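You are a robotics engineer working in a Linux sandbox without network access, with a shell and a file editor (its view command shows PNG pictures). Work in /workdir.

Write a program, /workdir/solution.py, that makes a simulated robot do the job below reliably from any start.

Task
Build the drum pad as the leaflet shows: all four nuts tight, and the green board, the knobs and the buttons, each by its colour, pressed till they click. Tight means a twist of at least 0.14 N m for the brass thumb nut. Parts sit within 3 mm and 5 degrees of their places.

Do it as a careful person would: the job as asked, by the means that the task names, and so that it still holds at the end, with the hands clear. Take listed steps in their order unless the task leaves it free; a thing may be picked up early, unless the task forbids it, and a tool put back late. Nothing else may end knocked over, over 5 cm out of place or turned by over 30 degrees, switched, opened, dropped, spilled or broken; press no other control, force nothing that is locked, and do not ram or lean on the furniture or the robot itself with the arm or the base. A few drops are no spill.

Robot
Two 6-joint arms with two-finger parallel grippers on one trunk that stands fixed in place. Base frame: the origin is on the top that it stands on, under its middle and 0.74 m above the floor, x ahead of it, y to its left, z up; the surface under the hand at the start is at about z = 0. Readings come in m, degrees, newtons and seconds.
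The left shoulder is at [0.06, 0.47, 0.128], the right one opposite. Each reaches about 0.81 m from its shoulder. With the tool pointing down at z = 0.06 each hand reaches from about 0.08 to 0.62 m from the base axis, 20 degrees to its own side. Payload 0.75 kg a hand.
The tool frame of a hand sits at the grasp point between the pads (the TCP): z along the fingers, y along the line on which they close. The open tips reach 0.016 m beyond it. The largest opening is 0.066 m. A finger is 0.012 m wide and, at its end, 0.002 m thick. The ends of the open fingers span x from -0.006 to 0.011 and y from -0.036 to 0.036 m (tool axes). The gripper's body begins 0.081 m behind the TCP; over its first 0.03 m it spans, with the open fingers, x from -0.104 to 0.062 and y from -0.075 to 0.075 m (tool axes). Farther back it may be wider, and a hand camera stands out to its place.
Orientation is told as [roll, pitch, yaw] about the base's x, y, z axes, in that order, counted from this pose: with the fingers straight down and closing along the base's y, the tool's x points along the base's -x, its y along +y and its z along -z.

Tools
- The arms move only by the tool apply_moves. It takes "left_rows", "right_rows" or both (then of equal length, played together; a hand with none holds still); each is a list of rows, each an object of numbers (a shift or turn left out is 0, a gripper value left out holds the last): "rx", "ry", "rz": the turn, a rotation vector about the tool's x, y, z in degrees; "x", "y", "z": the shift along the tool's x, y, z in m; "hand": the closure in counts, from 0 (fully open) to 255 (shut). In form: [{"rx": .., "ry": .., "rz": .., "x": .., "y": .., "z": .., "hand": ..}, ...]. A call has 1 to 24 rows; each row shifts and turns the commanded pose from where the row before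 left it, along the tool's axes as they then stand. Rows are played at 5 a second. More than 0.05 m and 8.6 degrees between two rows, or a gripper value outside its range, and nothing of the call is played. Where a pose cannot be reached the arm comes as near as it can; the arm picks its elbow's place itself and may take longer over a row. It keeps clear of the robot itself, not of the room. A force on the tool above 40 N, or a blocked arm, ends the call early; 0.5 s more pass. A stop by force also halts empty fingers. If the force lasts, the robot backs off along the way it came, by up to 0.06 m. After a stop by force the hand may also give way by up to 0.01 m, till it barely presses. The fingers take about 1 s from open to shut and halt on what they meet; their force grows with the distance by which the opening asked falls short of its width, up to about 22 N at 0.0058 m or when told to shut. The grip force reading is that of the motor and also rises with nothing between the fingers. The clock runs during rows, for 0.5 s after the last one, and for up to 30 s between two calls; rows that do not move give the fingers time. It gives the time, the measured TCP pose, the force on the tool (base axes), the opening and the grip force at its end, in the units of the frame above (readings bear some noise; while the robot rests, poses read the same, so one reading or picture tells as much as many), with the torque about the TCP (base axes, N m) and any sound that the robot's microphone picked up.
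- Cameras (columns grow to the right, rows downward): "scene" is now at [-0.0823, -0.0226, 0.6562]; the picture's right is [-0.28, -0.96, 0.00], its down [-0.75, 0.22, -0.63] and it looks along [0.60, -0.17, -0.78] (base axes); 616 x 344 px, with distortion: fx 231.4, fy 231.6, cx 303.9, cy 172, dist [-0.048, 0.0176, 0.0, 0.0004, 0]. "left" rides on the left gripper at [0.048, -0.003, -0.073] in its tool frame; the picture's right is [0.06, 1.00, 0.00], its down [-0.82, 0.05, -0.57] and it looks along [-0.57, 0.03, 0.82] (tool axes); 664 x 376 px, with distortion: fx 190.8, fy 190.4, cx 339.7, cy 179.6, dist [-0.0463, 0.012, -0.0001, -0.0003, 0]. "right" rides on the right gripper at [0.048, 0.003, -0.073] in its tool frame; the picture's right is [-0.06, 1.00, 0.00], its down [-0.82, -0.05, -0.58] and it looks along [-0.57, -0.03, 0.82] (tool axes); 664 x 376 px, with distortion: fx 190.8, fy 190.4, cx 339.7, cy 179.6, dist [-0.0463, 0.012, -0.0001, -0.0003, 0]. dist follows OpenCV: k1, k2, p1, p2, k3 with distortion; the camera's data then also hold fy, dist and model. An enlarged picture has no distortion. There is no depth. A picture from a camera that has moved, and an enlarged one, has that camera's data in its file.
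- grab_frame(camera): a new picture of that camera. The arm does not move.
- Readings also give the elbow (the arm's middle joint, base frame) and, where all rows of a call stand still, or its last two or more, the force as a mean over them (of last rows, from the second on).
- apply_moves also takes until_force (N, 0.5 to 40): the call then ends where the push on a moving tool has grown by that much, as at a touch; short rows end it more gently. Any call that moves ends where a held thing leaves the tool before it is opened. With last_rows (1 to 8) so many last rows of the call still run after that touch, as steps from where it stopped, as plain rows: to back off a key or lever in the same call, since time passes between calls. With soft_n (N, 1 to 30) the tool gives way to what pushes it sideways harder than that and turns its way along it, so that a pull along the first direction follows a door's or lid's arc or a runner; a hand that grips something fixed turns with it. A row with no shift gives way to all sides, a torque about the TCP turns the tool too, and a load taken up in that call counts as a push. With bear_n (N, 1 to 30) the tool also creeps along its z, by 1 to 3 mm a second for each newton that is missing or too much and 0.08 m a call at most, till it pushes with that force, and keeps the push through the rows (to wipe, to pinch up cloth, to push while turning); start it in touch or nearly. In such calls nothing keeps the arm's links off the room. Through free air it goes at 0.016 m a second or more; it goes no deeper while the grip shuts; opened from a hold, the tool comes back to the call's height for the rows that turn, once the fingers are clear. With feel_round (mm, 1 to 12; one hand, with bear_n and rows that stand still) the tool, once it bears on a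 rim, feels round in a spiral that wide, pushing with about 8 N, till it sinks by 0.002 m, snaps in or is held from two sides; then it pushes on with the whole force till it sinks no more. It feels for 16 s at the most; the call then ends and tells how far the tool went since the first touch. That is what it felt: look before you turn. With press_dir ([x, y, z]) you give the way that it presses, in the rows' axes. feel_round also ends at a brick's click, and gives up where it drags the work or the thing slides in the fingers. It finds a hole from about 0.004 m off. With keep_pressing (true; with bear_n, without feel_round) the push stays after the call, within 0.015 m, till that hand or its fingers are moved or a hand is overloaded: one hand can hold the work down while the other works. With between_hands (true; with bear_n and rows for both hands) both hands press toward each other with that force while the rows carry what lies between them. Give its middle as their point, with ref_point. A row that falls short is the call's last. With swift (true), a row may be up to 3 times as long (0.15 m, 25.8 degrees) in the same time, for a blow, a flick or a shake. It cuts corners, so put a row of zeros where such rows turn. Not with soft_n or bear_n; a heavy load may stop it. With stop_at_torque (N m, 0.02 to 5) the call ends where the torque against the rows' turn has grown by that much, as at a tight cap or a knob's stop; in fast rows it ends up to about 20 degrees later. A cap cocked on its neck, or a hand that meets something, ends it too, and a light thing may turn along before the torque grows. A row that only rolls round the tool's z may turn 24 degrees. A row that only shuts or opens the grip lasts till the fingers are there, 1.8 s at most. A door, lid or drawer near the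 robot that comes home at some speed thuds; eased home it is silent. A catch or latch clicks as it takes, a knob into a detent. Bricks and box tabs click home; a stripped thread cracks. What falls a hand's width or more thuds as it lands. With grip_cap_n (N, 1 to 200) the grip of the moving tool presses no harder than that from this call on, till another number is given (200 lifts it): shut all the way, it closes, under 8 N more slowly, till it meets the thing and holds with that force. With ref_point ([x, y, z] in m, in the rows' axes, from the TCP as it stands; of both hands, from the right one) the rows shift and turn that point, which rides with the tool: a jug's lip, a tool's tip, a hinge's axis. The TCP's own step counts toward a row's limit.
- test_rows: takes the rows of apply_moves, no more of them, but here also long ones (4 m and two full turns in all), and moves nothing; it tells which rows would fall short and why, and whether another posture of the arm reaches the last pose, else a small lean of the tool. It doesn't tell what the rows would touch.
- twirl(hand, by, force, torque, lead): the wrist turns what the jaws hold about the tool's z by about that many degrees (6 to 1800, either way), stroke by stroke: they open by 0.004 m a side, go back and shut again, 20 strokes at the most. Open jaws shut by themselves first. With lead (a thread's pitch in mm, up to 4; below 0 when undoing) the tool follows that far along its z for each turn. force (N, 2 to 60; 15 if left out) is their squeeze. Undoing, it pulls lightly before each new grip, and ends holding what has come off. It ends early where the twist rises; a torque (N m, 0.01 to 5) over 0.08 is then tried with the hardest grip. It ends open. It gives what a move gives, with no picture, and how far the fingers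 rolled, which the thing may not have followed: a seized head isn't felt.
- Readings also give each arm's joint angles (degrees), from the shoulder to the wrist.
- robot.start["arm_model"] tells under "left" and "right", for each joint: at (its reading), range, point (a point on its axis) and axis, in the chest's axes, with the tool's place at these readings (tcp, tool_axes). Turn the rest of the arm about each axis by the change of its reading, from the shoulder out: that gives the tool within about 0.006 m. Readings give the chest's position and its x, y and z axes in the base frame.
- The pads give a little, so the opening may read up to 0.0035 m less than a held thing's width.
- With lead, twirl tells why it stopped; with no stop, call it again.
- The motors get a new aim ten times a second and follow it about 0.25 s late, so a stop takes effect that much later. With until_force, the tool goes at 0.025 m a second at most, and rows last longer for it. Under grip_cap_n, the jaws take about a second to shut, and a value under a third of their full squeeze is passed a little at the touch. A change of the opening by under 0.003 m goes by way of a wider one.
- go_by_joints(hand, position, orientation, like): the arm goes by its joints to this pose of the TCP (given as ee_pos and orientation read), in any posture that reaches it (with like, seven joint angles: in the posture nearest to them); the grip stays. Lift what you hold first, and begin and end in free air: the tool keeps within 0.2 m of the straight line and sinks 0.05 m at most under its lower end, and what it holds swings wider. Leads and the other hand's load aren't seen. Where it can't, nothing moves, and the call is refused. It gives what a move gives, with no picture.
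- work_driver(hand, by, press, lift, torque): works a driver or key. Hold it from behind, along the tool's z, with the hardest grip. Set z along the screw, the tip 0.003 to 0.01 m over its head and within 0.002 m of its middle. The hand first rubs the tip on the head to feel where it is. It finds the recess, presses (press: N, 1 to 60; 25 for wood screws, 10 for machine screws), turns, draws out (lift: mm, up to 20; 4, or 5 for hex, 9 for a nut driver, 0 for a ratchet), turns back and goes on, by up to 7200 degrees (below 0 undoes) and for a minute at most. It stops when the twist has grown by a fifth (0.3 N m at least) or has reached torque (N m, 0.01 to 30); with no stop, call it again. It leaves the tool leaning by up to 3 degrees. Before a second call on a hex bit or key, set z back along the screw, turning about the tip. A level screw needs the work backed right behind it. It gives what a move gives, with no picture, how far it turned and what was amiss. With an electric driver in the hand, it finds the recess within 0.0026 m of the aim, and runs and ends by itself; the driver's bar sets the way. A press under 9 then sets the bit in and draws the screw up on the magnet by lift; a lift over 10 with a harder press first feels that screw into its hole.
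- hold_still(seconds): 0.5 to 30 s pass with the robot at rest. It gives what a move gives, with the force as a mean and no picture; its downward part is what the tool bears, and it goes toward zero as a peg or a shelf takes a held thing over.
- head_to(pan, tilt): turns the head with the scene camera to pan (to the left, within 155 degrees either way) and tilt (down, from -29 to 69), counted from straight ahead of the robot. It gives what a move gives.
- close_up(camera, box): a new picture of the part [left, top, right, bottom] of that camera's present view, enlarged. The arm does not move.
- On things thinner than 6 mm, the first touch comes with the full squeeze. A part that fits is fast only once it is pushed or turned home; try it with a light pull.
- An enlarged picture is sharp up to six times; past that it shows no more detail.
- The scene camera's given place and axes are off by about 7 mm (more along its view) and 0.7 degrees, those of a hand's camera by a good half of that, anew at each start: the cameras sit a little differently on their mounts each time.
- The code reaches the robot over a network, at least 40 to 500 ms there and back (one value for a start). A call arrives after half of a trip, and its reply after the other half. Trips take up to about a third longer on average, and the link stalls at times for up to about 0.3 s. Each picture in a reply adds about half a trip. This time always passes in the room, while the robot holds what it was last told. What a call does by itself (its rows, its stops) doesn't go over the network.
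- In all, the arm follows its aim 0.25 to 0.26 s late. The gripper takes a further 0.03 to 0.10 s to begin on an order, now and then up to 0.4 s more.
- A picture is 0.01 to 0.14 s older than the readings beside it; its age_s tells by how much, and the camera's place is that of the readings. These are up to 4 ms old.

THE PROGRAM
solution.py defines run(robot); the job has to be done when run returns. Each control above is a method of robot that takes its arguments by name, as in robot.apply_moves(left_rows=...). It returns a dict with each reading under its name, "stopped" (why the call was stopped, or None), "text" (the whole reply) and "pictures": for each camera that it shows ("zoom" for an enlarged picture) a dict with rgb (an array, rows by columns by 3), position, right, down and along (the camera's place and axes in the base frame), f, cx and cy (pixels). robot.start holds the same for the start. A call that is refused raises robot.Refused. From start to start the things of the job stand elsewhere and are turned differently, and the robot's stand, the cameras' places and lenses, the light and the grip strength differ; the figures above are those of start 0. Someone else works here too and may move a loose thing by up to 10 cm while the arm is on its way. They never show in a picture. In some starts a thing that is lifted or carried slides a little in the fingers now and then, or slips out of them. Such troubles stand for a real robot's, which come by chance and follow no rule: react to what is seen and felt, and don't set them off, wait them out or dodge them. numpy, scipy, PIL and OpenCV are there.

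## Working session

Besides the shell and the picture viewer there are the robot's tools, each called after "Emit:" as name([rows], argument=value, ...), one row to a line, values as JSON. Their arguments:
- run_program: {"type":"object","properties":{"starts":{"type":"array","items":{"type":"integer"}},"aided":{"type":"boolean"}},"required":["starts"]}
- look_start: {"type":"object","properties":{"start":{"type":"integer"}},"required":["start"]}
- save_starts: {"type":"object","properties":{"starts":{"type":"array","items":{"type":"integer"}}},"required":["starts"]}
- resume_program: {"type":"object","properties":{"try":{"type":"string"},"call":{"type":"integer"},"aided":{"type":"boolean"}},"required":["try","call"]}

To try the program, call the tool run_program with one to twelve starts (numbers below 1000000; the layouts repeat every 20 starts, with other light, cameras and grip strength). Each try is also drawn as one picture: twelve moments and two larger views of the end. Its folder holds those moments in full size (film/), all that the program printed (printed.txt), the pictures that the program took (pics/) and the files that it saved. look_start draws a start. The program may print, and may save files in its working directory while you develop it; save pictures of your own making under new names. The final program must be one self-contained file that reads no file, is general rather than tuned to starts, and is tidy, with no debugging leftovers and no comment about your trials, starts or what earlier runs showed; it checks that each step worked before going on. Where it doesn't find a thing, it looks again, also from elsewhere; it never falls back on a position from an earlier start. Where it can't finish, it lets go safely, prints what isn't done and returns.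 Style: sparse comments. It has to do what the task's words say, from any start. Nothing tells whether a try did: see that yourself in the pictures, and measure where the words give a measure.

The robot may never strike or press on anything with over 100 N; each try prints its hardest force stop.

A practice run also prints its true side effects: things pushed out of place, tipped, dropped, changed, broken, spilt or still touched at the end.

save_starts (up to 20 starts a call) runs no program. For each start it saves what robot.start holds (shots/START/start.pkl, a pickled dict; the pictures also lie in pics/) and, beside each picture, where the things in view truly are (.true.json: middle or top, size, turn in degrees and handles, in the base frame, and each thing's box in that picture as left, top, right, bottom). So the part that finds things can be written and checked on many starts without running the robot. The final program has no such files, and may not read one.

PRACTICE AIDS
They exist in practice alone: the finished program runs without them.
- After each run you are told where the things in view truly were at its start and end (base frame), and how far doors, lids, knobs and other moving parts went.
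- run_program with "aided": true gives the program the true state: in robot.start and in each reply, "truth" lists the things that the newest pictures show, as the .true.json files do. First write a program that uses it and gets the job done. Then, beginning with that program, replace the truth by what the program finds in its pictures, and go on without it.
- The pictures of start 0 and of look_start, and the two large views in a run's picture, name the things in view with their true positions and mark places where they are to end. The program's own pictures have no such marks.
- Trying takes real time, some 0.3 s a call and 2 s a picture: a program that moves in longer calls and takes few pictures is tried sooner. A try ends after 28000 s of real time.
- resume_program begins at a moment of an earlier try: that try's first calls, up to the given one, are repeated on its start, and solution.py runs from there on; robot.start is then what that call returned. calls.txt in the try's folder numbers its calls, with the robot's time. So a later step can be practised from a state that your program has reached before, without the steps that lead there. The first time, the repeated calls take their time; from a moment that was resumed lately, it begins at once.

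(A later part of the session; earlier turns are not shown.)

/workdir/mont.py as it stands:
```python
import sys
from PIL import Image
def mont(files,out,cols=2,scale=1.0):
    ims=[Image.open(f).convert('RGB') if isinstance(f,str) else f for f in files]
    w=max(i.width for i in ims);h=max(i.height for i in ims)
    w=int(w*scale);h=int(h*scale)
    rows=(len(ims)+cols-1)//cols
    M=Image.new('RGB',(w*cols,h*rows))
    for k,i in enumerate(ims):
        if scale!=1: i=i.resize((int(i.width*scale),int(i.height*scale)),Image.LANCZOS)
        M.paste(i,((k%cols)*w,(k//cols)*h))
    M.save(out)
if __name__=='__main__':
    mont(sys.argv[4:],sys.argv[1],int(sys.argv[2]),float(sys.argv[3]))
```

```bash
cd /workdir && ls && ls src exp runs && wc -l src/* exp/* dbg.py build.py dev.py && cat build.py dbg.py
```

```text
__pycache__
build.py
dbg.py
dev.py
exp
mont.py
pics
runs
shots
solution.py
src
start0
tmp
exp:
e1.py
e2.py
e3.py

runs:
002_start0
003_start0
004_start1
004_start17
004_start18
004_start6
005_start19
005_start20
005_start21
006_start18
007_start18
008_start17
009_start12
009_start16
009_start18
009_start5
009_start6
009_start9
010_start14
010_start4

src:
a_geom.py
b_edges.py
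c_kin.py
d_kit.py
e_parts.py
f_bench.py
g_arm.py
h_head.py
  179 src/a_geom.py
  212 src/b_edges.py
   57 src/c_kin.py
   61 src/d_kit.py
  101 src/e_parts.py
   61 src/f_bench.py
  331 src/g_arm.py
   56 src/h_head.py
   25 exp/e1.py
   63 exp/e2.py
   31 exp/e3.py
   39 dbg.py
   10 build.py
   70 dev.py
 1296 total
"""python3 build.py [final | experiment.py]"""
import glob,sys,re
src=''.join(open(f).read() for f in sorted(glob.glob('/workdir/src/*.py')))
mode=sys.argv[1] if len(sys.argv)>1 else ''
if mode=='final':
    src=''.join(l for l in src.splitlines(True) if not l.rstrip().endswith('#dbg'))
else:
    src+='\n'+open('/workdir/dbg.py').read()+'\n'+(open(mode).read() if mode else '')
    src+='\n_run=run\ndef run(robot):\n    t0=_tm.time()\n    try:_run(Spy(robot))\n    finally:print("sim %.0f real %.0f cpu %.0f calls %d"%(_D.t,_tm.time()-t0,_tm.process_time(),_D.n))\n'
compile(src,'solution.py','exec');open('/workdir/solution.py','w').write(src);print(len(src.splitlines()),'lines')
import pickle as _pk, time as _tm, os as _os
np.set_printoptions(precision=2, suppress=True, linewidth=200)
U6 = np.r_[[MM] * 3, [DEG] * 3]
class _D: t = 0.0; n = 0; truth = {}; log = None; txt = None; robot = None; echo = False
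def _fmt(v):
    if isinstance(v, (float, np.floating)): return '%.2f' % v
    if isinstance(v, np.ndarray): return '[' + ' '.join('%.1f' % x for x in v.ravel()) + ']'
    return str(v)
def say(*a):
    s = '%d %.0f ' % (_D.n, _D.t) + ' '.join(map(_fmt, a))
    if _D.txt: _D.txt.write(s + '\n'); _D.txt.flush()
    elif _D.echo: print(s)
def note(*a):
    if _D.log: _pk.dump((_D.n,) + a, _D.log); _D.log.flush()
def extra(r):
    return ' | '.join(l for l in r['text'].splitlines() if not l.startswith(('t:', 'left_', 'right_', 'chest', 'head pan')) and 'joints allow' not in l)
def note_picture(pic, arm=None, found=None):
    pic.n = _D.n
    note('pic', dict(cam=pic.cam, side=arm and arm.side, q=arm and arm.q, mount=arm and arm.mount, width=arm and arm.width,
                     hidden=None if pic.hidden is None else cv2.imencode('.png', pic.hidden.astype(np.uint8))[1],
                     found=found and (found.pose, found.info, found.share, found.count), error=arm and arm.error, base=arm and arm.bench.base))
def note_move(arm, reply): note('move', dict(side=arm.side, command=arm.command, q=arm.q, tracked=arm.tracked, force=arm.force, pose=arm.pose))
def note_follow(arm, last): note('follow', dict(side=arm.side, goal=last, way=arm.way, qc=arm.link.angles(arm.command), q=arm.q, tracked=arm.tracked, held=arm.held and arm.held.kind.name))
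class Spy:
    def __init__(s, robot):
        s._r, s.start, s.Refused = robot, robot.start, robot.Refused
        _D.log, _D.txt, _D.robot = open('log.pkl', 'wb'), open('say.txt', 'w'), s
        _D.truth = robot.start.get('truth'); note('start', robot.start)
    def __getattr__(s, name):
        f = getattr(s._r, name)
        def g(**k):
            _D.n += 1
            r = f(**k)
            _D.t = r.get('t', _D.t)
            if r.get('truth'): _D.truth = r['truth']
            note('call', name, k, {a: b for a, b in r.items() if a != 'pictures'})
            if 't' in r and extra(r): say('   >', name, extra(r)[:400])
            return r
        return g
```

```bash
cd /workdir && cat exp/e3.py
```

```text
def run(robot):
    import sys;sys.path.insert(0,'/workdir');import dev
    s=_os.getcwd().split('start')[-1].split('_')[0];Lg=dev.Log('010_start'+s);now=robot.start;robot.start=Lg.start;c=Lg.of('truth')[0][2]
    n=min(k for k,v in Lg.calls.items() if v[0]=='twirl')-1;m=Lg.meta[n]
    bench=Bench([Linkage(robot.start,s).shoulder for s in('left','right')]);bench.locate(m['base'])
    bench.landmarks=mat_shape()+Edges(blocks=case_outside().blocks)+PLATE.shape.at(place(0,0,54.3))
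    A=Arm(robot,'right',bench);A.mount=m['mount'];A.told_mount=inv(A.link.pose([v for k,v in Lg.of('move') if k<n][-1]['q']))@Lg.pic(n).told
    for k,v in sorted(Lg.meta.items()):
        if k<n and v['side']=='right' and v['found'] and v['found'][2]>.45:A.q=A.link.angles(Lg.pic(k).told@inv(A.told_mount));A.learn(Fit(*v['found']))
    A.read(Lg.calls[n-1][2]);A.command=[v for k,v in Lg.of('move') if k<n][-1]['command'];A.tracked=True
    def tr(name):return [(np.array(t['centre'])-c)/MM for t in _D.truth if name in t['name'] and t['centre'][2]>.05][0],[t['yaw'] for t in _D.truth if name in t['name'] and t['centre'][2]>.05]
    def roll(to,pre=None,step=23.9,**k):
        d=to-A.link.angles(A.command)[5]/DEG;n=int(abs(d)/step)+1
        rows=([{'hand':closure(pre)}] if pre is not None else [])+[{'rz':d/n}]*n+[{'x':0}]*2
        r=A.call('apply_moves',right_rows=rows,**k);A.command=A.command@frame(turn_z(d*DEG))
        say('roll',A.pose[:3,3]/MM,'lag %.2f'%((A.link.angles(A.command)-A.q)[5]/DEG),'twist %.3f'%A.twist,A.width/MM,r['right_grip_force'],A.force)
    hi=0
    for i in range(9):
        roll(160,0,grip_cap_n=12 if hi==0 else 200);A.zoom(np.array([-.065,-.085,.066]),.02);say(*tr('nut'))
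        if abs(A.twist)>.08:hi+=1
        if hi>=3:break
        roll(-160 if not hi else 100,.029)
    roll(0,.029)
    for a in(0,1,2,3,5,8,12,20):roll(a,0)
    A.set_opening(.032);A.slide(shifted(A.pose,EZ*.045))
    for name,p,lean in(('green arcade',(-5,0,69.5),20),('knob',(36,-52,77),15)):
        tip=np.array([-1.,0,16])*MM;p=np.array(p)*MM;T=A.over(p,lean*DEG)@frame(None,-tip)
        A.travel(shifted(T,EZ*.03),.04);A.look();A.slide(shifted(T,EZ*.004),width=0.,rest=3);A.settle(p+EZ*.002,tip,within=.001)
        A.creep(p-EZ*.002,tip,free=False)
        for i in range(5):A.push(-EZ*5,tip);say('push',(apply(A.pose,tip)-p)/MM,A.force)
        A.zoom(p,.03);A.push(EZ*25,tip,10);A.slide(shifted(T,EZ*.04),width=.04);A.zoom(p,.03);say(*tr(name))
```

Emit:
resume_program(try="010_start14", call=218, aided=true)

```text
start 14: the program ran to its end; ended at 378 s after 48 calls; force stops 0; side effects: none; picture: runs/011_start14/film.png
truly, at the start (base frame, m): block battery middle [0.364, -0.132, 0.017], turned -172.0 degrees; small loudspeaker middle [0.347, -0.26, 0.017], turned -85.0 degrees; top plate middle [0.34, 0.282, 0.029], turned -90.0 degrees; encoder board middle [0.491, -0.134, 0.038], turned 86.0 degrees; brass thumb nut middle [0.146, 0.179, 0.007], turned -96.0 degrees; brass thumb nut middle [0.211, 0.032, 0.016], turned -70.0 degrees; brass thumb nut middle [0.138, -0.08, 0.007], turned -4.0 degrees; brass thumb nut middle [0.174, -0.031, 0.016], turned 79.0 degrees; yellow arcade button middle [0.21, -0.23, 0.023], turned 110.0 degrees; green arcade button middle [0.289, -0.096, 0.023], turned -26.0 degrees; yellow arcade button middle [0.272, -0.265, 0.023], turned 171.0 degrees; red arcade button middle [0.267, -0.169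, 0.023], turned -101.0 degrees; blue arcade button middle [0.111, -0.225, 0.014], turned 177.0 degrees; red arcade button middle [0.229, -0.083, 0.023], turned 169.0 degrees; encoder knob middle [0.37, -0.08, 0.018], turned -33.0 degrees; encoder knob middle [0.313, -0.169, 0.018], turned 106.0 degrees
truly, at the end (base frame, m): block battery middle [0.31, 0.012, 0.029], turned -90.0 degrees; small loudspeaker middle [0.422, -0.25, 0.017], turned -82.0 degrees; top plate middle [0.34, 0.049, 0.063], turned -90.0 degrees; encoder board middle [0.376, 0.05, 0.05], turned 90.0 degrees; brass thumb nut middle [0.146, 0.179, 0.007], turned -96.0 degrees; brass thumb nut middle [0.211, 0.032, 0.016], turned -70.0 degrees; brass thumb nut middle [0.138, -0.08, 0.007], turned -4.0 degrees; brass thumb nut middle [0.275, -0.035, 0.069], turned 141.0 degrees; yellow arcade button middle [0.21, -0.23, 0.023], turned 110.0 degrees; green arcade button middle [0.335, 0.049, 0.056], turned -20.0 degrees; yellow arcade button middle [0.272, -0.265, 0.023], turned 171.0 degrees; red arcade button middle [0.267, -0.169, 0.023], turned -101.0 degrees; blue arcade button middle [0.111, -0.225, 0.014], turned 177.0 degrees; red arcade button middle [0.229, -0.083, 0.023], turned 169.0 degrees; encoder knob middle [0.376, -0.002, 0.069], turned -23.0 degrees; encoder knob middle [0.313, -0.169, 0.018], turned 106.0 degrees
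sim 378 real 222 cpu 1 calls 48
```

```bash
cd /workdir && cat src/a_geom.py src/b_edges.py src/c_kin.py
```

```text
"""Builds the finger drum pad with two soft arms, guided by the hand cameras.

The arms' readings are off by millimetres and degrees, so every picture is fitted to an edge
model of the kit. That gives the hand's true pose, and it trains a model of the arm's error.
Poses are 4 x 4 matrices in the kit's frame: the origin is on the bench under the case's
middle, x points to the case's back, y to its left.
"""
import cv2
import numpy as np
from scipy import ndimage
from scipy.spatial.transform import Rotation

cv2.setNumThreads(1)
MM = 1e-3
DEG = np.pi / 180
EX, EY, EZ = np.eye(3)
DOWN = np.diag([-1.0, 1.0, -1.0])


# ---------------------------------------------------------------- geometry

def unit(v):
    v = np.asarray(v, float)
    return v / np.maximum(np.linalg.norm(v, axis=-1, keepdims=True), 1e-12)


def norm(v):
    return float(np.linalg.norm(v))


def rot(v):
    return cv2.Rodrigues(np.asarray(v, float))[0]


def rotvec(R):
    s = 0.5 * np.array([R[2, 1] - R[1, 2], R[0, 2] - R[2, 0], R[1, 0] - R[0, 1]])
    c, n = 0.5 * (np.trace(R) - 1), norm(s)
    if c < -0.99:
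        return Rotation.from_matrix(R).as_rotvec()
    return s if n < 1e-9 else s * np.arctan2(n, c) / n


def frame(R=None, p=(0, 0, 0)):
    T = np.eye(4)
    if R is not None:
        T[:3, :3] = R
    T[:3, 3] = p
    return T


def inv(T):
    return frame(T[:3, :3].T, -T[:3, :3].T @ T[:3, 3])


def apply(T, X):
    return np.asarray(X, float) @ T[:3, :3].T + T[:3, 3]


def shifted(T, d):
    return frame(T[:3, :3], T[:3, 3] + d)


def nudged(T, d):
    """T shifted by d[:3] and turned about its own origin by d[3:], both in the outer axes."""
    return frame(rot(d[3:]) @ T[:3, :3], T[:3, 3] + d[:3])


def offset(A, B):
    """The d for which nudged(B, d) is A."""
    return np.r_[A[:3, 3] - B[:3, 3], rotvec(A[:3, :3] @ B[:3, :3].T)]


def square(R):
    U, _, V = np.linalg.svd(np.asarray(R, float))
    return U @ V


def angle_between(a, b):
    return float(np.arccos(np.clip(unit(a) @ unit(b), -1, 1)))


def aligning(a, b):
    """The least rotation that takes direction a to b."""
    axis = np.cross(unit(a), unit(b))
    if norm(axis) < 1e-6:
        axis = np.cross(a, EX if abs(unit(a)[0]) < 0.9 else EY)
    return rot(unit(axis) * angle_between(a, b))


def heading(a):
    return np.array([np.cos(a), np.sin(a), 0.0])


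def pointing_down(yaw):
    return rot(EZ * yaw) @ DOWN


def wrap(a, period=2 * np.pi):
    return (a + period / 2) % period - period / 2


def spread(shift, turn):
    """Information matrix of a pose known to so many mm and degrees (numbers or triples)."""
    s = np.r_[np.broadcast_to(shift, 3) * MM, np.broadcast_to(turn, 3) * DEG]
    return np.diag(1 / s ** 2)


# ---------------------------------------------------------------- pictures

class Picture:
    """One picture with its lens. told is the camera's pose as the robot reads it, cam the true one."""

    def __init__(self, data):
        self.rgb = np.ascontiguousarray(data["rgb"], np.uint8)
        self.h, self.w = self.rgb.shape[:2]
        self.f = np.array([data["f"], data.get("fy", data["f"])], float)
        self.c = np.array([data["cx"], data["cy"]], float)
        self.dist = np.array(data.get("dist", np.zeros(5)), float)
        self.told = frame(square(np.array([data["right"], data["down"], data["along"]]).T), data["position"])
        self.cam, self.hidden, self.sure = self.told, None, False
        self._lab = None

    @property
    def lab(self):
        if self._lab is None:
            lab = cv2.cvtColor(self.rgb.astype(np.float32) / 255, cv2.COLOR_RGB2Lab)
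            self._lab = cv2.GaussianBlur(lab, (0, 0), 0.7)
        return self._lab

    def bend(self, n):
        k1, k2, p1, p2, k3 = self.dist
        x, y = n[..., 0], n[..., 1]
        r2 = np.minimum(x * x + y * y, 6.0)
        g = 1 + r2 * (k1 + r2 * (k2 + r2 * k3))
        return np.stack([x * g + 2 * p1 * x * y + p2 * (r2 + 2 * x * x),
                         y * g + p1 * (r2 + 2 * y * y) + 2 * p2 * x * y], -1)

    def project(self, X):
        """Pixels of points given in the camera's frame."""
        n = X[..., :2] / np.maximum(X[..., 2:], 1e-3)
        return (self.bend(n) if self.dist.any() else n) * self.f + self.c

    def rays(self, uv):
        goal = (np.asarray(uv, float) - self.c) / self.f
        n = goal.copy()
        for _ in range(12 if self.dist.any() else 0):
            n += goal - self.bend(n)
        return np.concatenate([n, np.ones_like(n[..., :1])], -1)

    def pixels(self, X):
        return self.project(apply(inv(self.cam), X))

    def on_level(self, uv, z):
        d = self.rays(uv) @ self.cam[:3, :3].T
        return self.cam[:3, 3] + d * (z - self.cam[2, 3]) / np.minimum(d[..., 2:], -1e-3)

    def box_round(self, centre, radius):
        """The part of the picture to enlarge for a ball given in the camera's frame."""
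        uv = self.project(centre + radius * np.vstack([np.eye(3), -np.eye(3)]))
        size = np.array([self.w, self.h])
        span = size * np.clip((np.ptp(uv, axis=0) / size).max(), 1 / 6, 0.8)
        corner = np.clip(self.project(centre) - span / 2, 0, size - span)
        return [int(v) for v in np.r_[corner, corner + span]]

    def shows(self, uv, margin=2):
        u, v = uv[..., 0], uv[..., 1]
        ok = (u >= margin) & (v >= margin) & (u < self.w - 1 - margin) & (v < self.h - 1 - margin)
        if self.hidden is not None:
            ok &= ~self.hidden[np.clip(v + 0.5, 0, self.h - 1).astype(int), np.clip(u + 0.5, 0, self.w - 1).astype(int)]
        return ok


def sample(image, uv):
    """Bilinear samples of an image at an array of pixel places."""
    flat = np.clip(uv.reshape(-1, 2), -9, 9999).astype(np.float32)
    n = len(flat)
    grid = np.resize(flat, (n // 4096 + 1, min(n, 4096), 2))
    out = cv2.remap(image, grid, None, cv2.INTER_LINEAR, borderMode=cv2.BORDER_REPLICATE)
    return out.reshape((-1,) + image.shape[2:])[:n].reshape(uv.shape[:-1] + image.shape[2:])


# ---------------------------------------------------------------- fitting edge models

ANY = (0, 0, 0)
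LIGHTER, DARKER = (1, 0, 0), (-1, 0, 0)


class Edges:
    """Points on a body's edges, each between a flat face and a wall.

    tone is the way that the colour (in Lab) differs inside the body's outline from outside.
    A crease is used whenever its face shows, any other point only where it forms the outline.
    """

    def __init__(self, table=None, blocks=()):
        self.table = np.zeros((0, 17)) if table is None else table
        self.blocks = list(blocks)

    def __add__(self, other):
        return Edges(np.vstack([self.table, other.table]), self.blocks + other.blocks)

    @staticmethod
    def of(points, tangent, face, wall, tone, crease=False, weight=1.0):
        n = len(points)
        columns = [np.broadcast_to(np.asarray(c, float), (n, 3)) for c in (points, tangent, face, wall, unit(tone))]
        return Edges(np.hstack(columns + [np.tile([float(crease), weight], (n, 1))]))

    def at(self, T):
        table = self.table.copy()
        table[:, :3] = apply(T, table[:, :3])
        for k in (3, 6, 9):
            table[:, k:k + 3] = table[:, k:k + 3] @ T[:3, :3].T
        return Edges(table, [(T @ B, half) for B, half in self.blocks])

    def plain(self):
        """The same edges, with no hue asked of them."""
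        table = self.table.copy()
        table[table[:, 13:15].any(1), 12:15] = 0
        return Edges(table, self.blocks)

    def seen_from(self, eye):
        """Rows of place, tangent, inward direction, tone and weight for the points in sight."""
        t = self.table
        view = unit(eye - t[:, :3])
        face, wall = (view * t[:, 6:9]).sum(1), (view * t[:, 9:12]).sum(1)
        keep = ((face > 0.05) & ((wall < 0.03) | (t[:, 15] > 0))) | ((face < 0.03) & (wall > 0.03))
        inward = -np.where((face > 0.05)[:, None], t[:, 9:12], t[:, 6:9] + t[:, 9:12])
        rows = np.hstack([t[:, :6], inward, t[:, 12:15], t[:, 16:]])[keep]
        return rows[~behind(self.blocks, rows[:, :3], eye)]


def behind(blocks, X, eye):
    """Which points have one of the boxes or drums between them and the eye."""
    hit = np.zeros(len(X), bool)
    for B, half in blocks:
        a = (X - B[:3, 3]) @ B[:3, :3]
        d = (eye - B[:3, 3]) @ B[:3, :3] - a + 1e-9
        if len(half) == 3:
            t0, t1 = (-half - a) / d, (half - a) / d
        else:
            dd = (d[:, :2] ** 2).sum(1)
            nearest = -(a[:, :2] * d[:, :2]).sum(1) / dd
            chord = np.sqrt(np.maximum(nearest ** 2 - ((a[:, :2] ** 2).sum(1) - half[0] ** 2) / dd, 0))
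            t0 = np.stack([nearest - chord, (-half[1] - a[:, 2]) / d[:, 2]], 1)
            t1 = np.stack([nearest + chord, (half[1] - a[:, 2]) / d[:, 2]], 1)
        hit |= np.minimum(np.maximum(t0, t1).min(1), 1) > np.maximum(np.minimum(t0, t1).max(1), 0)
    return hit


def block(x, y, half, z0, z1):
    """A box, or with one half size a drum, that hides what is behind it. The builders take mm."""
    return Edges(blocks=[(frame(None, np.array([x, y, (z0 + z1) / 2]) * MM),
                          (np.r_[half, (z1 - z0) / 2] - 0.15) * MM)])


def line(a, b, face, wall, tone, step=3.0, trim=1.5, **kind):
    a, b = np.array(a, float), np.array(b, float)
    along = unit(b - a)
    points = np.linspace(a + trim * along, b - trim * along, max(2, round(norm(b - a) / step)))
    return Edges.of(points * MM, along, face, wall, tone, **kind)


def oblong(x, y, hx, hy, z, tone, up=1, out=1, **kind):
    edges = Edges()
    for s in (1, -1):
        edges += line((x + s * hx, y - hy, z), (x + s * hx, y + hy, z), up * EZ, out * s * EX, tone, **kind)
        edges += line((x - hx, y + s * hy, z), (x + hx, y + s * hy, z), up * EZ, out * s * EY, tone, **kind)
    return edges


def cuboid(x, y, hx, hy, z0, z1, tone):
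    edges = oblong(x, y, hx, hy, z1, tone, crease=True) + oblong(x, y, hx, hy, z0, tone, up=-1)
    for s in (1, -1):
        for t in (1, -1):
            edges += line((x + s * hx, y + t * hy, z0), (x + s * hx, y + t * hy, z1), s * EX, t * EY, tone)
    return edges + block(x, y, (hx, hy), z0, z1)


def ring(x, y, r, z, tone, up=1, out=1, n=28, **kind):
    a = np.arange(n) * 2 * np.pi / n
    radial = np.stack([np.cos(a), np.sin(a), 0 * a], 1)
    return Edges.of((radial * r + [x, y, z]) * MM, np.cross(EZ, radial), up * EZ, out * radial, tone, **kind)


def flank(x, y, r0, z0, r1, z1, tone, levels=4, n=48, **kind):
    """The sides of a drum or cone; only those on the outline are ever used."""
    a = np.repeat(np.arange(n) * 2 * np.pi / n, levels)
    t = np.tile((np.arange(levels) + 0.7) / (levels + 0.4), n)[:, None]
    before, radial, after = (np.stack([np.cos(a + d), np.sin(a + d), 0 * a], 1) for d in (-np.pi / n, 0, np.pi / n))
    points = radial * (r0 + t * (r1 - r0)) + EZ * (z0 + t * (z1 - z0)) + [x, y, 0]
    faces = [unit(side * (z1 - z0) + EZ * (r0 - r1)) for side in (before, after)]
    return Edges.of(points * MM, unit(radial * (r1 - r0) + EZ * (z1 - z0)), *faces, tone, **kind)


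def traced(pic, shape, T):
    """A shape at pose T in the camera's frame: its points, their pixels and inward normals, tones, weights."""
    rows = shape.seen_from(inv(T)[:3, 3])
    X = apply(T, rows[:, :3])
    uv = pic.project(X)
    keep = (X[:, 2] > 0.02) & (np.abs(X[:, :2]).max(1) < 2.3 * X[:, 2]) & pic.shows(uv)
    rows, X, uv = rows[keep], X[keep], uv[keep]
    slope = np.stack([(pic.project(X + 1e-5 * e) - uv) / 1e-5 for e in np.eye(3)], -1)
    along = unit(np.einsum("nij,nj->ni", slope, rows[:, 3:6] @ T[:3, :3].T))
    normal = along[:, ::-1] * [1, -1]
    inward = np.einsum("nij,nj->ni", slope, rows[:, 6:9] @ T[:3, :3].T)
    normal *= np.where((normal * inward).sum(1) < 0, -1, 1)[:, None]
    return X, uv, normal, np.einsum("ni,nij->nj", normal, slope), rows[:, 9:12], rows[:, 12]


def edge_strength(pic, uv, normal, tone, steps, blur=1.0):
    """The colour step across each point's edge, at the given distances along its normal."""
    along = normal[:, ::-1] * [1, -1]
    at = uv[:, None] + normal[:, None] * steps[None, :, None]
    side = np.array([-1.0, 0, 1.0])[:, None, None, None] * blur * along[None, :, None]
    half = blur * normal[None, :, None]
    step = (sample(pic.lab, at + side + half) - sample(pic.lab, at + side - half)).mean(0)
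    signed = np.einsum("nsc,nc->ns", step, tone)
    strength = np.where(tone.any(1)[:, None], signed, np.linalg.norm(step, axis=2))
    return np.maximum(strength, 0) * pic.shows(at, 1)


def nearest_edges(pic, uv, normal, tone, reach):
    """For each point the distance to the picture's best edge near it, and how distinct that is."""
    pitch = max(0.5, reach / 10)
    steps = np.arange(-np.ceil(reach / pitch) - 1, np.ceil(reach / pitch) + 2) * pitch
    g = edge_strength(pic, uv, normal, tone, steps, max(1.0, pitch * 0.7))
    mid = g[:, 1:-1]
    peak = (mid >= g[:, :-2]) & (mid > g[:, 2:]) & (mid > 1.5)
    merit = peak * np.sqrt(mid) * np.exp(-0.5 * (steps[1:-1] / (0.8 * reach)) ** 2)
    k, i = merit.argmax(1) + 1, np.arange(len(uv))
    a, b, c = g[i, k - 1], g[i, k], g[i, k + 1]
    distance = steps[k] + pitch * np.clip(0.5 * (a - c) / np.minimum(a - 2 * b + c, -1e-6), -0.5, 0.5)
    return distance, (merit.max(1) > 0) * np.clip((b - 1.0) / 6.0, 0, 1)


class Fit:
    """A fitted pose, its information matrix, the share of the model's edges found, and their count."""

    def __init__(self, pose, info, share, count):
        self.pose, self.info, self.share, self.count = pose, info, share, count


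def fit(views, shape, pose, prior, reaches, moving_camera=False, guess=None):
    """Fits a shape's pose in views, pairs of a picture and its camera's pose.

    With moving_camera the shape stands still, and pose is that of the tool that carries the cameras.
    prior is the information matrix of the given pose, guess another pose to begin from.
    """
    T = pose if guess is None else guess
    info, share, count = np.zeros((6, 6)), 0.0, 0.0
    for reach in reaches:
        J, r, w, weight, near = [], [], [], [], []
        for pic, cam in views:
            world = T @ cam if moving_camera else cam
            X, uv, normal, slope, tone, wt = traced(pic, shape, inv(world) if moving_camera else inv(cam) @ T)
            if len(X) == 0:
                continue
            scale = max(1.5, reach * pic.f[0] / views[0][0].f[0])
            distance, clear = nearest_edges(pic, uv, normal, tone, scale)
            g = slope @ world[:3, :3].T * (-1 if moving_camera else 1)
            J.append(np.hstack([g, np.cross(apply(world, X) - T[:3, 3], g)]))
            r.append(distance), w.append(clear * wt), weight.append(wt), near.append(np.full(len(X), scale))
        if sum(map(len, r)) < 6:
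            return Fit(T, np.zeros((6, 6)), 0.0, 0.0)
        J, r, w, weight, near = map(np.concatenate, (J, r, w, weight, near))
        d, away = np.zeros(6), offset(T, pose)
        for narrow in (1.0, 0.6, 0.4, 0.35):
            k = w / (1 + ((r - J @ d) / (narrow * near)) ** 2) ** 2 / (0.6 * near) ** 2
            info = J.T @ (J * k[:, None])
            d = np.linalg.solve(info + prior, J.T @ (k * r) - prior @ away)
        T = nudged(T, d)
        count = float((w * np.exp(-0.5 * ((r - J @ d) / (0.5 * near)) ** 2)).sum())
        share = count / weight.sum()
    return Fit(T, info, share, count)


def likely_views(pic, shape, cams, count):
    """Of many camera poses close to the first, the indices of those that best explain the blurred picture."""
    X, _, normal, _, tone, _ = traced(pic, shape, inv(cams[0]))
    if len(X) < 10:
        return [0]
    some = slice(None, None, len(X) // 220 + 1)
    X, normal, tone = apply(cams[0], X[some]), normal[some], tone[some]
    soft = cv2.GaussianBlur(pic.lab, (0, 0), 3.0)
    slopes = [cv2.Sobel(soft, cv2.CV_32F, *d) / 8 for d in ((1, 0), (0, 1))]
    scores = []
    for batch in np.array_split(np.array(cams), len(cams) // 300 + 1):
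        uv = pic.project((X[None] - batch[:, None, :3, 3]) @ batch[:, :3, :3])
        step = sum(sample(s, uv) * normal[None, :, k, None] for k, s in enumerate(slopes))
        scores.append((np.tanh((step * tone).sum(2) / 1.2) * pic.shows(uv)).sum(1))
    return list(np.argsort(-np.concatenate(scores))[:count])


# ---------------------------------------------------------------- an arm's kinematics

def turn_z(a):
    c, s = np.cos(a), np.sin(a)
    return np.array([[c, -s, 0], [s, c, 0], [0, 0, 1]])


def turn_y(a):
    c, s = np.cos(a), np.sin(a)
    return np.array([[c, 0, s], [0, 1, 0], [-s, 0, c]])


class Linkage:
    """Angles are waist, shoulder from upright, elbow from straight, forearm roll, wrist pitch, tool roll."""

    LOW = np.array([-170, -80, 9, -100, -95, -168]) * DEG
    HIGH = np.array([170, 78, 155, 100, 123, 168]) * DEG

    def __init__(self, start, side):
        model = start["arm_model"][side]
        chest = frame(np.array(start["chest axes"]).T, start["chest position"])
        points = apply(chest, model["point"])
        self.shoulder, elbow, wrist = points[1], points[3], points[5]
        self.upper, self.fore = norm(elbow - self.shoulder), norm(wrist - elbow)
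        self.first_pose = chest @ frame(square(np.array(model["tool_axes"]).T), model["tcp"])
        self.hand = EZ * norm(self.first_pose[:3, 3] - wrist)

    def chain(self, q):
        R1 = turn_z(q[0])
        elbow = self.shoulder + self.upper * (R1 @ turn_y(q[1]))[:, 2]
        R3 = R1 @ turn_y(q[1] + q[2])
        wrist = elbow + self.fore * R3[:, 2]
        R4 = R3 @ turn_z(q[3])
        R = R4 @ turn_y(q[4]) @ turn_z(q[5])
        axes = np.array([EZ, R1[:, 1], R1[:, 1], R3[:, 2], R4[:, 1], R[:, 2]])
        return frame(R, wrist + R @ self.hand), axes, np.array([self.shoulder, self.shoulder, elbow, wrist, wrist, wrist])

    def pose(self, q):
        return self.chain(q)[0]

    def jacobian(self, q, point=(0, 0, 0)):
        T, axes, origins = self.chain(q)
        return np.vstack([np.cross(axes, apply(T, point) - origins).T, axes.T])

    def angles(self, T):
        """The elbow-up angles for a tool pose; out of reach the elbow's is zero."""
        w = apply(T, -self.hand) - self.shoulder
        a, b = self.upper, self.fore
        q3 = np.arccos(np.clip((w @ w - a * a - b * b) / (2 * a * b), -1, 1))
        q2 = np.arctan2(np.hypot(w[0], w[1]), w[2]) - np.arctan2(b * np.sin(q3), a + b * np.cos(q3))
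        q1 = np.arctan2(w[1], w[0])
        M = (turn_z(q1) @ turn_y(q2 + q3)).T @ T[:3, :3]
        q4 = wrap(np.arctan2(M[1, 2], M[0, 2]), np.pi)
        M = turn_z(q4).T @ M
        return np.array([q1, q2, q3, q4, np.arctan2(M[0, 2], M[2, 2]), np.arctan2(M[1, 0], M[1, 1])])
```

```bash
cd /workdir && cat src/d_kit.py src/e_parts.py src/f_bench.py src/h_head.py
```

```text
# ---------------------------------------------------------------- the kit, in mm

MAT_TOP, CASE_FLOOR, CASE_TOP, STUD_TOP, PLATE_THICK = 9.3, 20.3, 54.3, 66.3, 3.0
MAT_HALF = (166.5, 336.6)
STUDS = [(65, -85), (-65, -85), (-65, 85), (65, 85)]
SHAFTS = [(36, 52), (36, -52)]
BUTTON_HOLES = [(x, y) for x in (-5, -47) for y in (44, 0, -44)]


def place(x, y, z, yaw=0.0):
    return frame(turn_z(yaw * DEG), np.array([x, y, z]) * MM)


def mat_shape():
    return oblong(0.3, 0, *MAT_HALF, 8.3, (0, -0.3, -1), step=8, trim=10)


def case_outside():
    e = oblong(0, 0, 79.6, 99.66, CASE_TOP, (0, 0.6, 1), step=4)
    for s in (1, -1):
        e += block(s * 75, 0, (4.7, 99.7), 9, CASE_TOP) + block(0, s * 95, (79.7, 4.7), 9, CASE_TOP)
        for t in (1, -1):
            e += block(s * 62.2, t * 82.2, (8, 8), 9, CASE_TOP)
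    return e


def case_inside():
    e = oblong(0, 0, 70.2, 90.27, CASE_TOP, LIGHTER, out=-1, crease=True, trim=18, step=5)
    for s in (1, -1):
        e += oblong(36.1, s * 58, 13.2, 4.2, 27.15, LIGHTER)
        for t in (1, -1):
            corner = (s * 54.2, t * 74.27, CASE_TOP)
            e += line((s * 54.2, t * 90.27, CASE_TOP), corner, EZ, -s * EX, LIGHTER, crease=True)
            e += line((s * 70.2, t * 74.27, CASE_TOP), corner, EZ, -t * EY, LIGHTER, crease=True)
    e += ring(-29.85, 40, 23.7, 26.25, LIGHTER, n=48) + ring(-29.85, 40, 21.38, 26.25, LIGHTER, out=-1, n=48)
    return e + oblong(-29.85, -37.9, 16.33, 27.23, 27.15, LIGHTER) + oblong(-29.85, -37.9, 14.2, 25.1, 27.15, LIGHTER, out=-1)


def plate_shape():
    e = oblong(30, 0, 10.46, 25.44, 15.1, DARKER) + oblong(30, 0, 10.46, 25.44, PLATE_THICK, DARKER, up=-1)
    for z, up in ((PLATE_THICK, 1), (0, -1)):
        e += oblong(0, 0, 80, 100, z, LIGHTER, up=up, trim=6, step=4)
        for holes, radius, n in ((STUDS, 3.13, 12), (SHAFTS, 4.2, 12), (BUTTON_HOLES, 12.0, 28)):
            for x, y in holes:
                e += ring(x, y, radius, z, LIGHTER, up, -1, n)
    return e + block(30, 0, (10.46, 25.44), PLATE_THICK, 15.1)


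def finger_shape(width):
    """The outline of the finger ends as the hand's own camera sees it."""
    e, t = Edges(), np.linspace(0.06, 1, 14)[:, None]
    for s in (1, -1):
        y = s * width / 2 / MM
        for a, b, wall in (((9.0, y, 16), (15.3, y + s * 12.6, -14), s * EY),
                           ((8.7, y, 16), (-1.3, y, 16), EZ),
                           ((-1.6, y, 16), (-12.1, y + s * 2.9, -14), -EX)):
            a, b = np.array(a), np.array(b)
            e += Edges.of((a + t * (b - a)) * MM, unit(b - a), unit([48, 0, -89]), wall, DARKER, crease=True)
    return e


# ---------------------------------------------------------------- the loose parts, in mm

RED, GREEN, BLUE, YELLOW = (0, 1, 0.4), (-0.1, -1, 0.3), (-0.3, 0.2, -1), (0, -0.15, 1)
BRASS, PURPLE = (-0.35, 0, 1), (-0.3, 1, -0.6)


def button_shape(tone):
    e = ring(0, 0, 10.2, 0, tone, up=-1, crease=True) + ring(0, 0, 11.8, 2.7, tone, up=-1) + flank(0, 0, 11.8, 3, 11.8, 15, tone)
    e += ring(0, 0, 14.55, 16.1, tone, up=-1, crease=True) + flank(0, 0, 14.55, 17, 14.55, 22, tone, 2)
    e += ring(0, 0, 14.55, 22.85, tone) + ring(0, 0, 10.77, 24.3, DARKER, crease=True) + ring(0, 0, 10.25, 26.8, ANY)
    return e + block(0, 0, (10.2,), 0, 26.8) + block(0, 0, (11.8,), 2.7, 16.5) + block(0, 0, (14.55,), 16.1, 22.85)


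def nut_shape():
    e = ring(0, 0, 5.8, 0, BRASS, up=-1, crease=True, n=20) + flank(0, 0, 5.8, 0, 5.8, 4, BRASS, 2)
    e += ring(0, 0, 10.66, 4.45, BRASS, up=-1, crease=True) + flank(0, 0, 10.66, 5, 10.66, 12, BRASS, 3)
    e += ring(0, 0, 10.66, 12.2, BRASS) + ring(0, 0, 10.15, 13, ANY, crease=True)
    e += ring(0, 0, 3.38, 13, LIGHTER, out=-1, crease=True, n=14) + ring(0, 0, 2.8, 0, ANY, -1, -1, 14, crease=True)
    return e + block(0, 0, (5.8,), 0, 13) + block(0, 0, (10.66,), 4.45, 12.2)


def knob_shape():
    e = ring(0, 0, 10.46, 0, DARKER, up=-1) + flank(0, 0, 10.5, 0, 10.5, 16, DARKER, 5)
    return e + ring(0, 0, 9.23, 16.56, LIGHTER, crease=True) + block(0, 0, (10.4,), 0, 15) + block(0, 0, (9.2,), 0, 16.5)


def speaker_shape():
    e = ring(0, 0, 19.9, 0, ANY, up=-1, n=40) + ring(0, 0, 20.1, 2.46, ANY, n=40, crease=True)
    e += ring(0, 0, 11.06, 6.5, DARKER, up=-1) + flank(0, 0, 11.06, 7, 11.06, 15, DARKER) + ring(0, 0, 10.8, 15.53, ANY, crease=True)
    return e + block(0, 0, (10.9,), 0, 15.5) + block(0, 0, (19.9,), 0, 2.4)


def battery_shape():
    e = block(0, 0, (12.6, 23.6), 0.3, 16.1)
    for s in (1, -1):
        e += line((-12.6, s * 12.5, 16.5), (12.6, s * 12.5, 16.5), EZ, -s * EY, PURPLE, crease=True)
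        for t in (1, -1):
            z = 8.25 + t * 7.9
            e += line((-12.6, s * 23.65, z), (12.6, s * 23.65, z), t * EZ, s * EY, PURPLE)
            e += line((s * 12.8, -12, z), (s * 12.8, 12, z), t * EZ, s * EX, ANY)
            e += line((t * 13.1, s * 12.5, 0), (t * 13.1, s * 12.5, 16.5), t * EX, -s * EY, PURPLE, crease=True)
            e += line((t * 12.65, s * 23.65, 0), (t * 12.65, s * 23.65, 16.5), t * EX, s * EY, PURPLE)
            for end in (1, -1):
                e += line((s * 12.65, end * 12.5, z), (s * 12.65, end * 24, z), t * EZ, s * EX, PURPLE)
    return e


def board_shape():
    e = oblong(0, 0, 16.05, 66.1, 1.5, GREEN, trim=3) + oblong(0, 0, 16.05, 66.1, 0, GREEN, up=-1, trim=3)
    for s in (1, -1):
        e += ring(0, s * 31, 2.64, 1.5, ANY, out=-1, n=12) + cuboid(0, s * 52.1, 6.35, 6.4, 1.5, 8.8, ANY)
        e += flank(0, s * 52.1, 3, 16, 3, 41, ANY, 8) + ring(0, s * 52.1, 2.1, 42.6, ANY, n=10, crease=True)
        e += block(0, s * 52.1, (3,), 9, 42.6)
    return e + cuboid(0, 0, 9.84, 16.85, 1.5, 14.2, ANY) + block(0, 0, (16, 66), 0, 1.5)


class Kind:
    """A kind of part, with its origin in the middle of its underside.

    grips lists the width between the fingers, the hand's turn about the part (None: any) and the point held.
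    rests lists the tilts at which it lies still; folds is how many turns of it look alike (0: all).
    """

    def __init__(self, name, shape, height, grips, rests=(0,), folds=0):
        self.name, self.shape, self.plain, self.rests, self.folds = name, shape, shape.plain(), rests, folds
        self.grips = [(width * MM, turn, np.array(point) * MM) for width, turn, point in grips]
        self.middle = EZ * height / 2 * MM
        rim = np.array([heading(a) for a in np.arange(12) * 30 * DEG])
        box = np.array([(x, y, 0) for x in (-1, 0, 1) for y in np.linspace(-1, 1, 5)])
        self.corners = np.vstack([apply(B, (rim * half[0] if len(half) == 2 else box * half) + s * half[-1] * EZ)
                                  for B, half in shape.blocks for s in (1, -1)] + [2 * self.middle])
        self.radius = np.linalg.norm(self.corners - self.middle, axis=1).max()


BUTTONS = {colour: Kind(colour + " button", button_shape(tone), 28, [(29, None, (0, 0, 21))], (0, 78, 180))
           for colour, tone in (("yellow", YELLOW), ("green", GREEN), ("red", RED), ("blue", BLUE))}
NUT = Kind("nut", nut_shape(), 13, [(22, None, (0, 0, 8.5))], (0, 90, 180))
KNOB = Kind("knob", knob_shape(), 17, [(21, None, (0, 0, 10))], (0, 90, 180))
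SPEAKER = Kind("speaker", speaker_shape(), 16, [(22, None, (0, 0, 12.5))])
BATTERY = Kind("battery", battery_shape(), 16.5, [(26, 90, (0, 0, 13.5)), (48, 0, (0, 0, 13.5))], (0, 90), 2)
BOARD = Kind("board", board_shape(), 43, [(20, 90, (0, 0, 9.5)), (34, 0, (0, 0, 9.5))], folds=2)
PLATE = Kind("plate", plate_shape(), 15, [(21, 90, (30, 0, 10.5)), (51, 0, (30, 0, 10.5))], folds=1)


class Part:
    def __init__(self, kind, pose):
        self.kind, self.pose = kind, pose
        self.in_hand, self.placed = None, False

    @property
    def middle(self):
        return apply(self.pose, self.kind.middle)

    @property
    def tilt(self):
        return angle_between(self.pose[:3, 2], EZ)

    def blocks(self):
        return [(self.pose @ B, half) for B, half in self.kind.shape.blocks]


# ---------------------------------------------------------------- what stands on the bench

class Trouble(Exception):
    """A step didn't work out."""


def distance(blocks, X):
    """How far each point is from the nearest of the boxes and drums; negative inside."""
    nearest = np.full(X.shape[:-1], 1.0)
    for B, half in blocks:
        a = (X - B[:3, 3]) @ B[:3, :3]
        if len(half) == 2:
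            a = np.stack([np.hypot(a[..., 0], a[..., 1]), a[..., 2]], -1)
        d = np.abs(a) - half
        nearest = np.minimum(nearest, np.linalg.norm(np.maximum(d, 0), axis=-1) + np.minimum(d.max(-1), 0))
    return nearest


def hand_points(width):
    """Points on the fingers, the gripper's body and its camera, and the extra berth that each needs."""
    points = [(x, s * (width / 2 / MM + thick), 16 - t, 0.05 * t) for t in (0, 6, 13, 21, 31, 45, 62, 80)
              for x in (-2 - 0.35 * t, 3.7, 9.5 + 0.2 * t) for s in (1, -1) for thick in (0, 2 + 0.4 * t)]
    points += [(x, y, z, 8) for x in np.linspace(-104, 62, 6) for y in np.linspace(-75, 75, 5) for z in (-81, -135)
               if z == -81 or abs(y) == 75 or x in (-104, 62)]
    points += [(x, y, -62, 6) for x in (36, 64) for y in (-22, 22)] + [(0, 0, -200, 60)]
    points = np.array(points) * MM
    return points[:, :3], points[:, 3]


class Bench:
    """The landmarks, the fixed obstacles and the parts. base is the robot's base frame."""

    def __init__(self, shoulders):
        self.landmarks = mat_shape() + case_outside() + case_inside()
        self.parts = []
        self.stand = block(0, 0, (2000, 2000), -500, 0) + block(0, 0, (32,), 0, 700) + block(0, 0, (58,), 0, 25)
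        for x, y, _ in np.array(shoulders) / MM:
            self.stand += block(x, y, (104,), 0, 14) + block(x, y, (66,), 0, 150)
        self.base, self.fixtures = np.eye(4), self.stand.blocks

    def locate(self, base):
        solid = block(0, 0, np.add(MAT_HALF, 4), -50, MAT_TOP) + block(0, 0, (80, 100), 0, CASE_FLOOR) + case_outside()
        for x, y in STUDS:
            solid += block(x, y, (3,), 0, STUD_TOP)
        leaflet = block(150, 0, (150, 213), 0, 305).at(frame(turn_y(29 * DEG), (0.192, 0, 0)))
        self.base, self.fixtures = base, (self.stand.at(base) + solid + leaflet).blocks

    def part_blocks(self, without=()):
        return [b for part in self.parts if part not in without for b in part.blocks()]

    def obstacles(self, *without):
        return self.fixtures + self.part_blocks(without)

    def cover(self, *without):
        """What may hide other things from a camera."""
        return Edges(blocks=self.landmarks.blocks + self.part_blocks(without))

    def sight(self):
        return self.landmarks + Edges(blocks=self.part_blocks())


# ---------------------------------------------------------------- the head camera

def rough_kit(pic):
    """The kit's pose in the base frame, from the blue mat with the dark case in its middle."""
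    x, y = np.mgrid[-200:201:5, -370:371:5]
    on_mat, on_case = (np.abs(x) < MAT_HALF[0]) & (np.abs(y) < MAT_HALF[1]), (np.abs(x - 15) < 95) & (np.abs(y) < 103)
    pattern = np.dstack([on_mat & ~on_case, 0.5 * on_case]).astype(np.float32)
    grid = np.dstack([*np.mgrid[-50:801:5, -650:651:5], np.full((171, 261), MAT_TOP)]) * MM
    found = []
    for yaw in np.arange(-30, 31, 3) * DEG:
        lab = sample(pic.lab, pic.pixels(grid @ turn_z(yaw).T))
        blue = np.tanh((np.percentile(lab[..., 2], 60) - 18 - lab[..., 2]) / 5)
        dark = np.tanh((0.55 * np.percentile(lab[..., 0], 60) - lab[..., 0]) / 8)
        match = cv2.matchTemplate(np.dstack([blue, 0.5 * dark]).astype(np.float32), pattern, cv2.TM_CCOEFF_NORMED)
        i, j = np.unravel_index(match.argmax(), match.shape)
        found.append((match[i, j], frame(turn_z(yaw), turn_z(yaw) @ (grid[i + 40, j + 74] * [1, 1, 0]))))
    return max(found, key=lambda f: f[0])[1]


class Head:
    def __init__(self, robot, bench):
        self.robot, self.bench = robot, bench
        self.whole, self.correction = None, np.eye(4)

    def picture(self, box):
        pic = Picture(self.robot.close_up(camera="scene", box=box)["pictures"]["zoom"])
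        pic.cam = self.correction @ pic.told
        note_picture(pic)  #dbg
        return pic

    def zoom(self, point, radius):
        return self.picture(self.whole.box_round(apply(inv(self.correction @ self.whole.told), point), radius))

    def find_kit(self):
        for pan, tilt in ((-5, 56), (-12, 50), (8, 50), (0, 42)):
            self.robot.head_to(pan=pan, tilt=tilt)
            self.whole = Picture(self.robot.grab_frame(camera="scene")["pictures"]["scene"])
            self.correction = inv(rough_kit(self.whole))
            views = [(pic, pic.cam) for pic in (self.zoom(np.array([0, y, 0.02]), 0.2) for y in (-0.15, 0.15))]
            found = max((fit(views, self.bench.landmarks, np.eye(4), spread(20, 0.8), [20, 14, 10, 6, 4, 2, 1.5],
                             guess=place(x, y, 0)) for x in (-8, 8) for y in (-8, 8)), key=lambda f: f.count)
            say("kit", found.share, inv(self.correction)[:3, 3] / MM, offset(found.pose, np.eye(4)) / U6)  #dbg
            if found.share > 0.45:
                self.correction = inv(found.pose) @ self.correction
                self.whole.cam = self.correction @ self.whole.told
                level = turn_z(rotvec(self.correction[:3, :3])[2])
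                self.bench.locate(frame(level, (self.whole.cam[:3, 3] - level @ self.whole.told[:3, 3]) * [1, 1, 0]))
                return
        raise Trouble("the case wasn't found")

    def tiles(self):
        """Enlarged pictures that together show the bench as far as the arms reach."""
        spots = [(x, y, 0) for x in (0.56, 0.32, 0.11) for y in (-0.26, 0.2)]
        return [self.zoom(apply(self.bench.base, spot), 0.165) for spot in spots]
```

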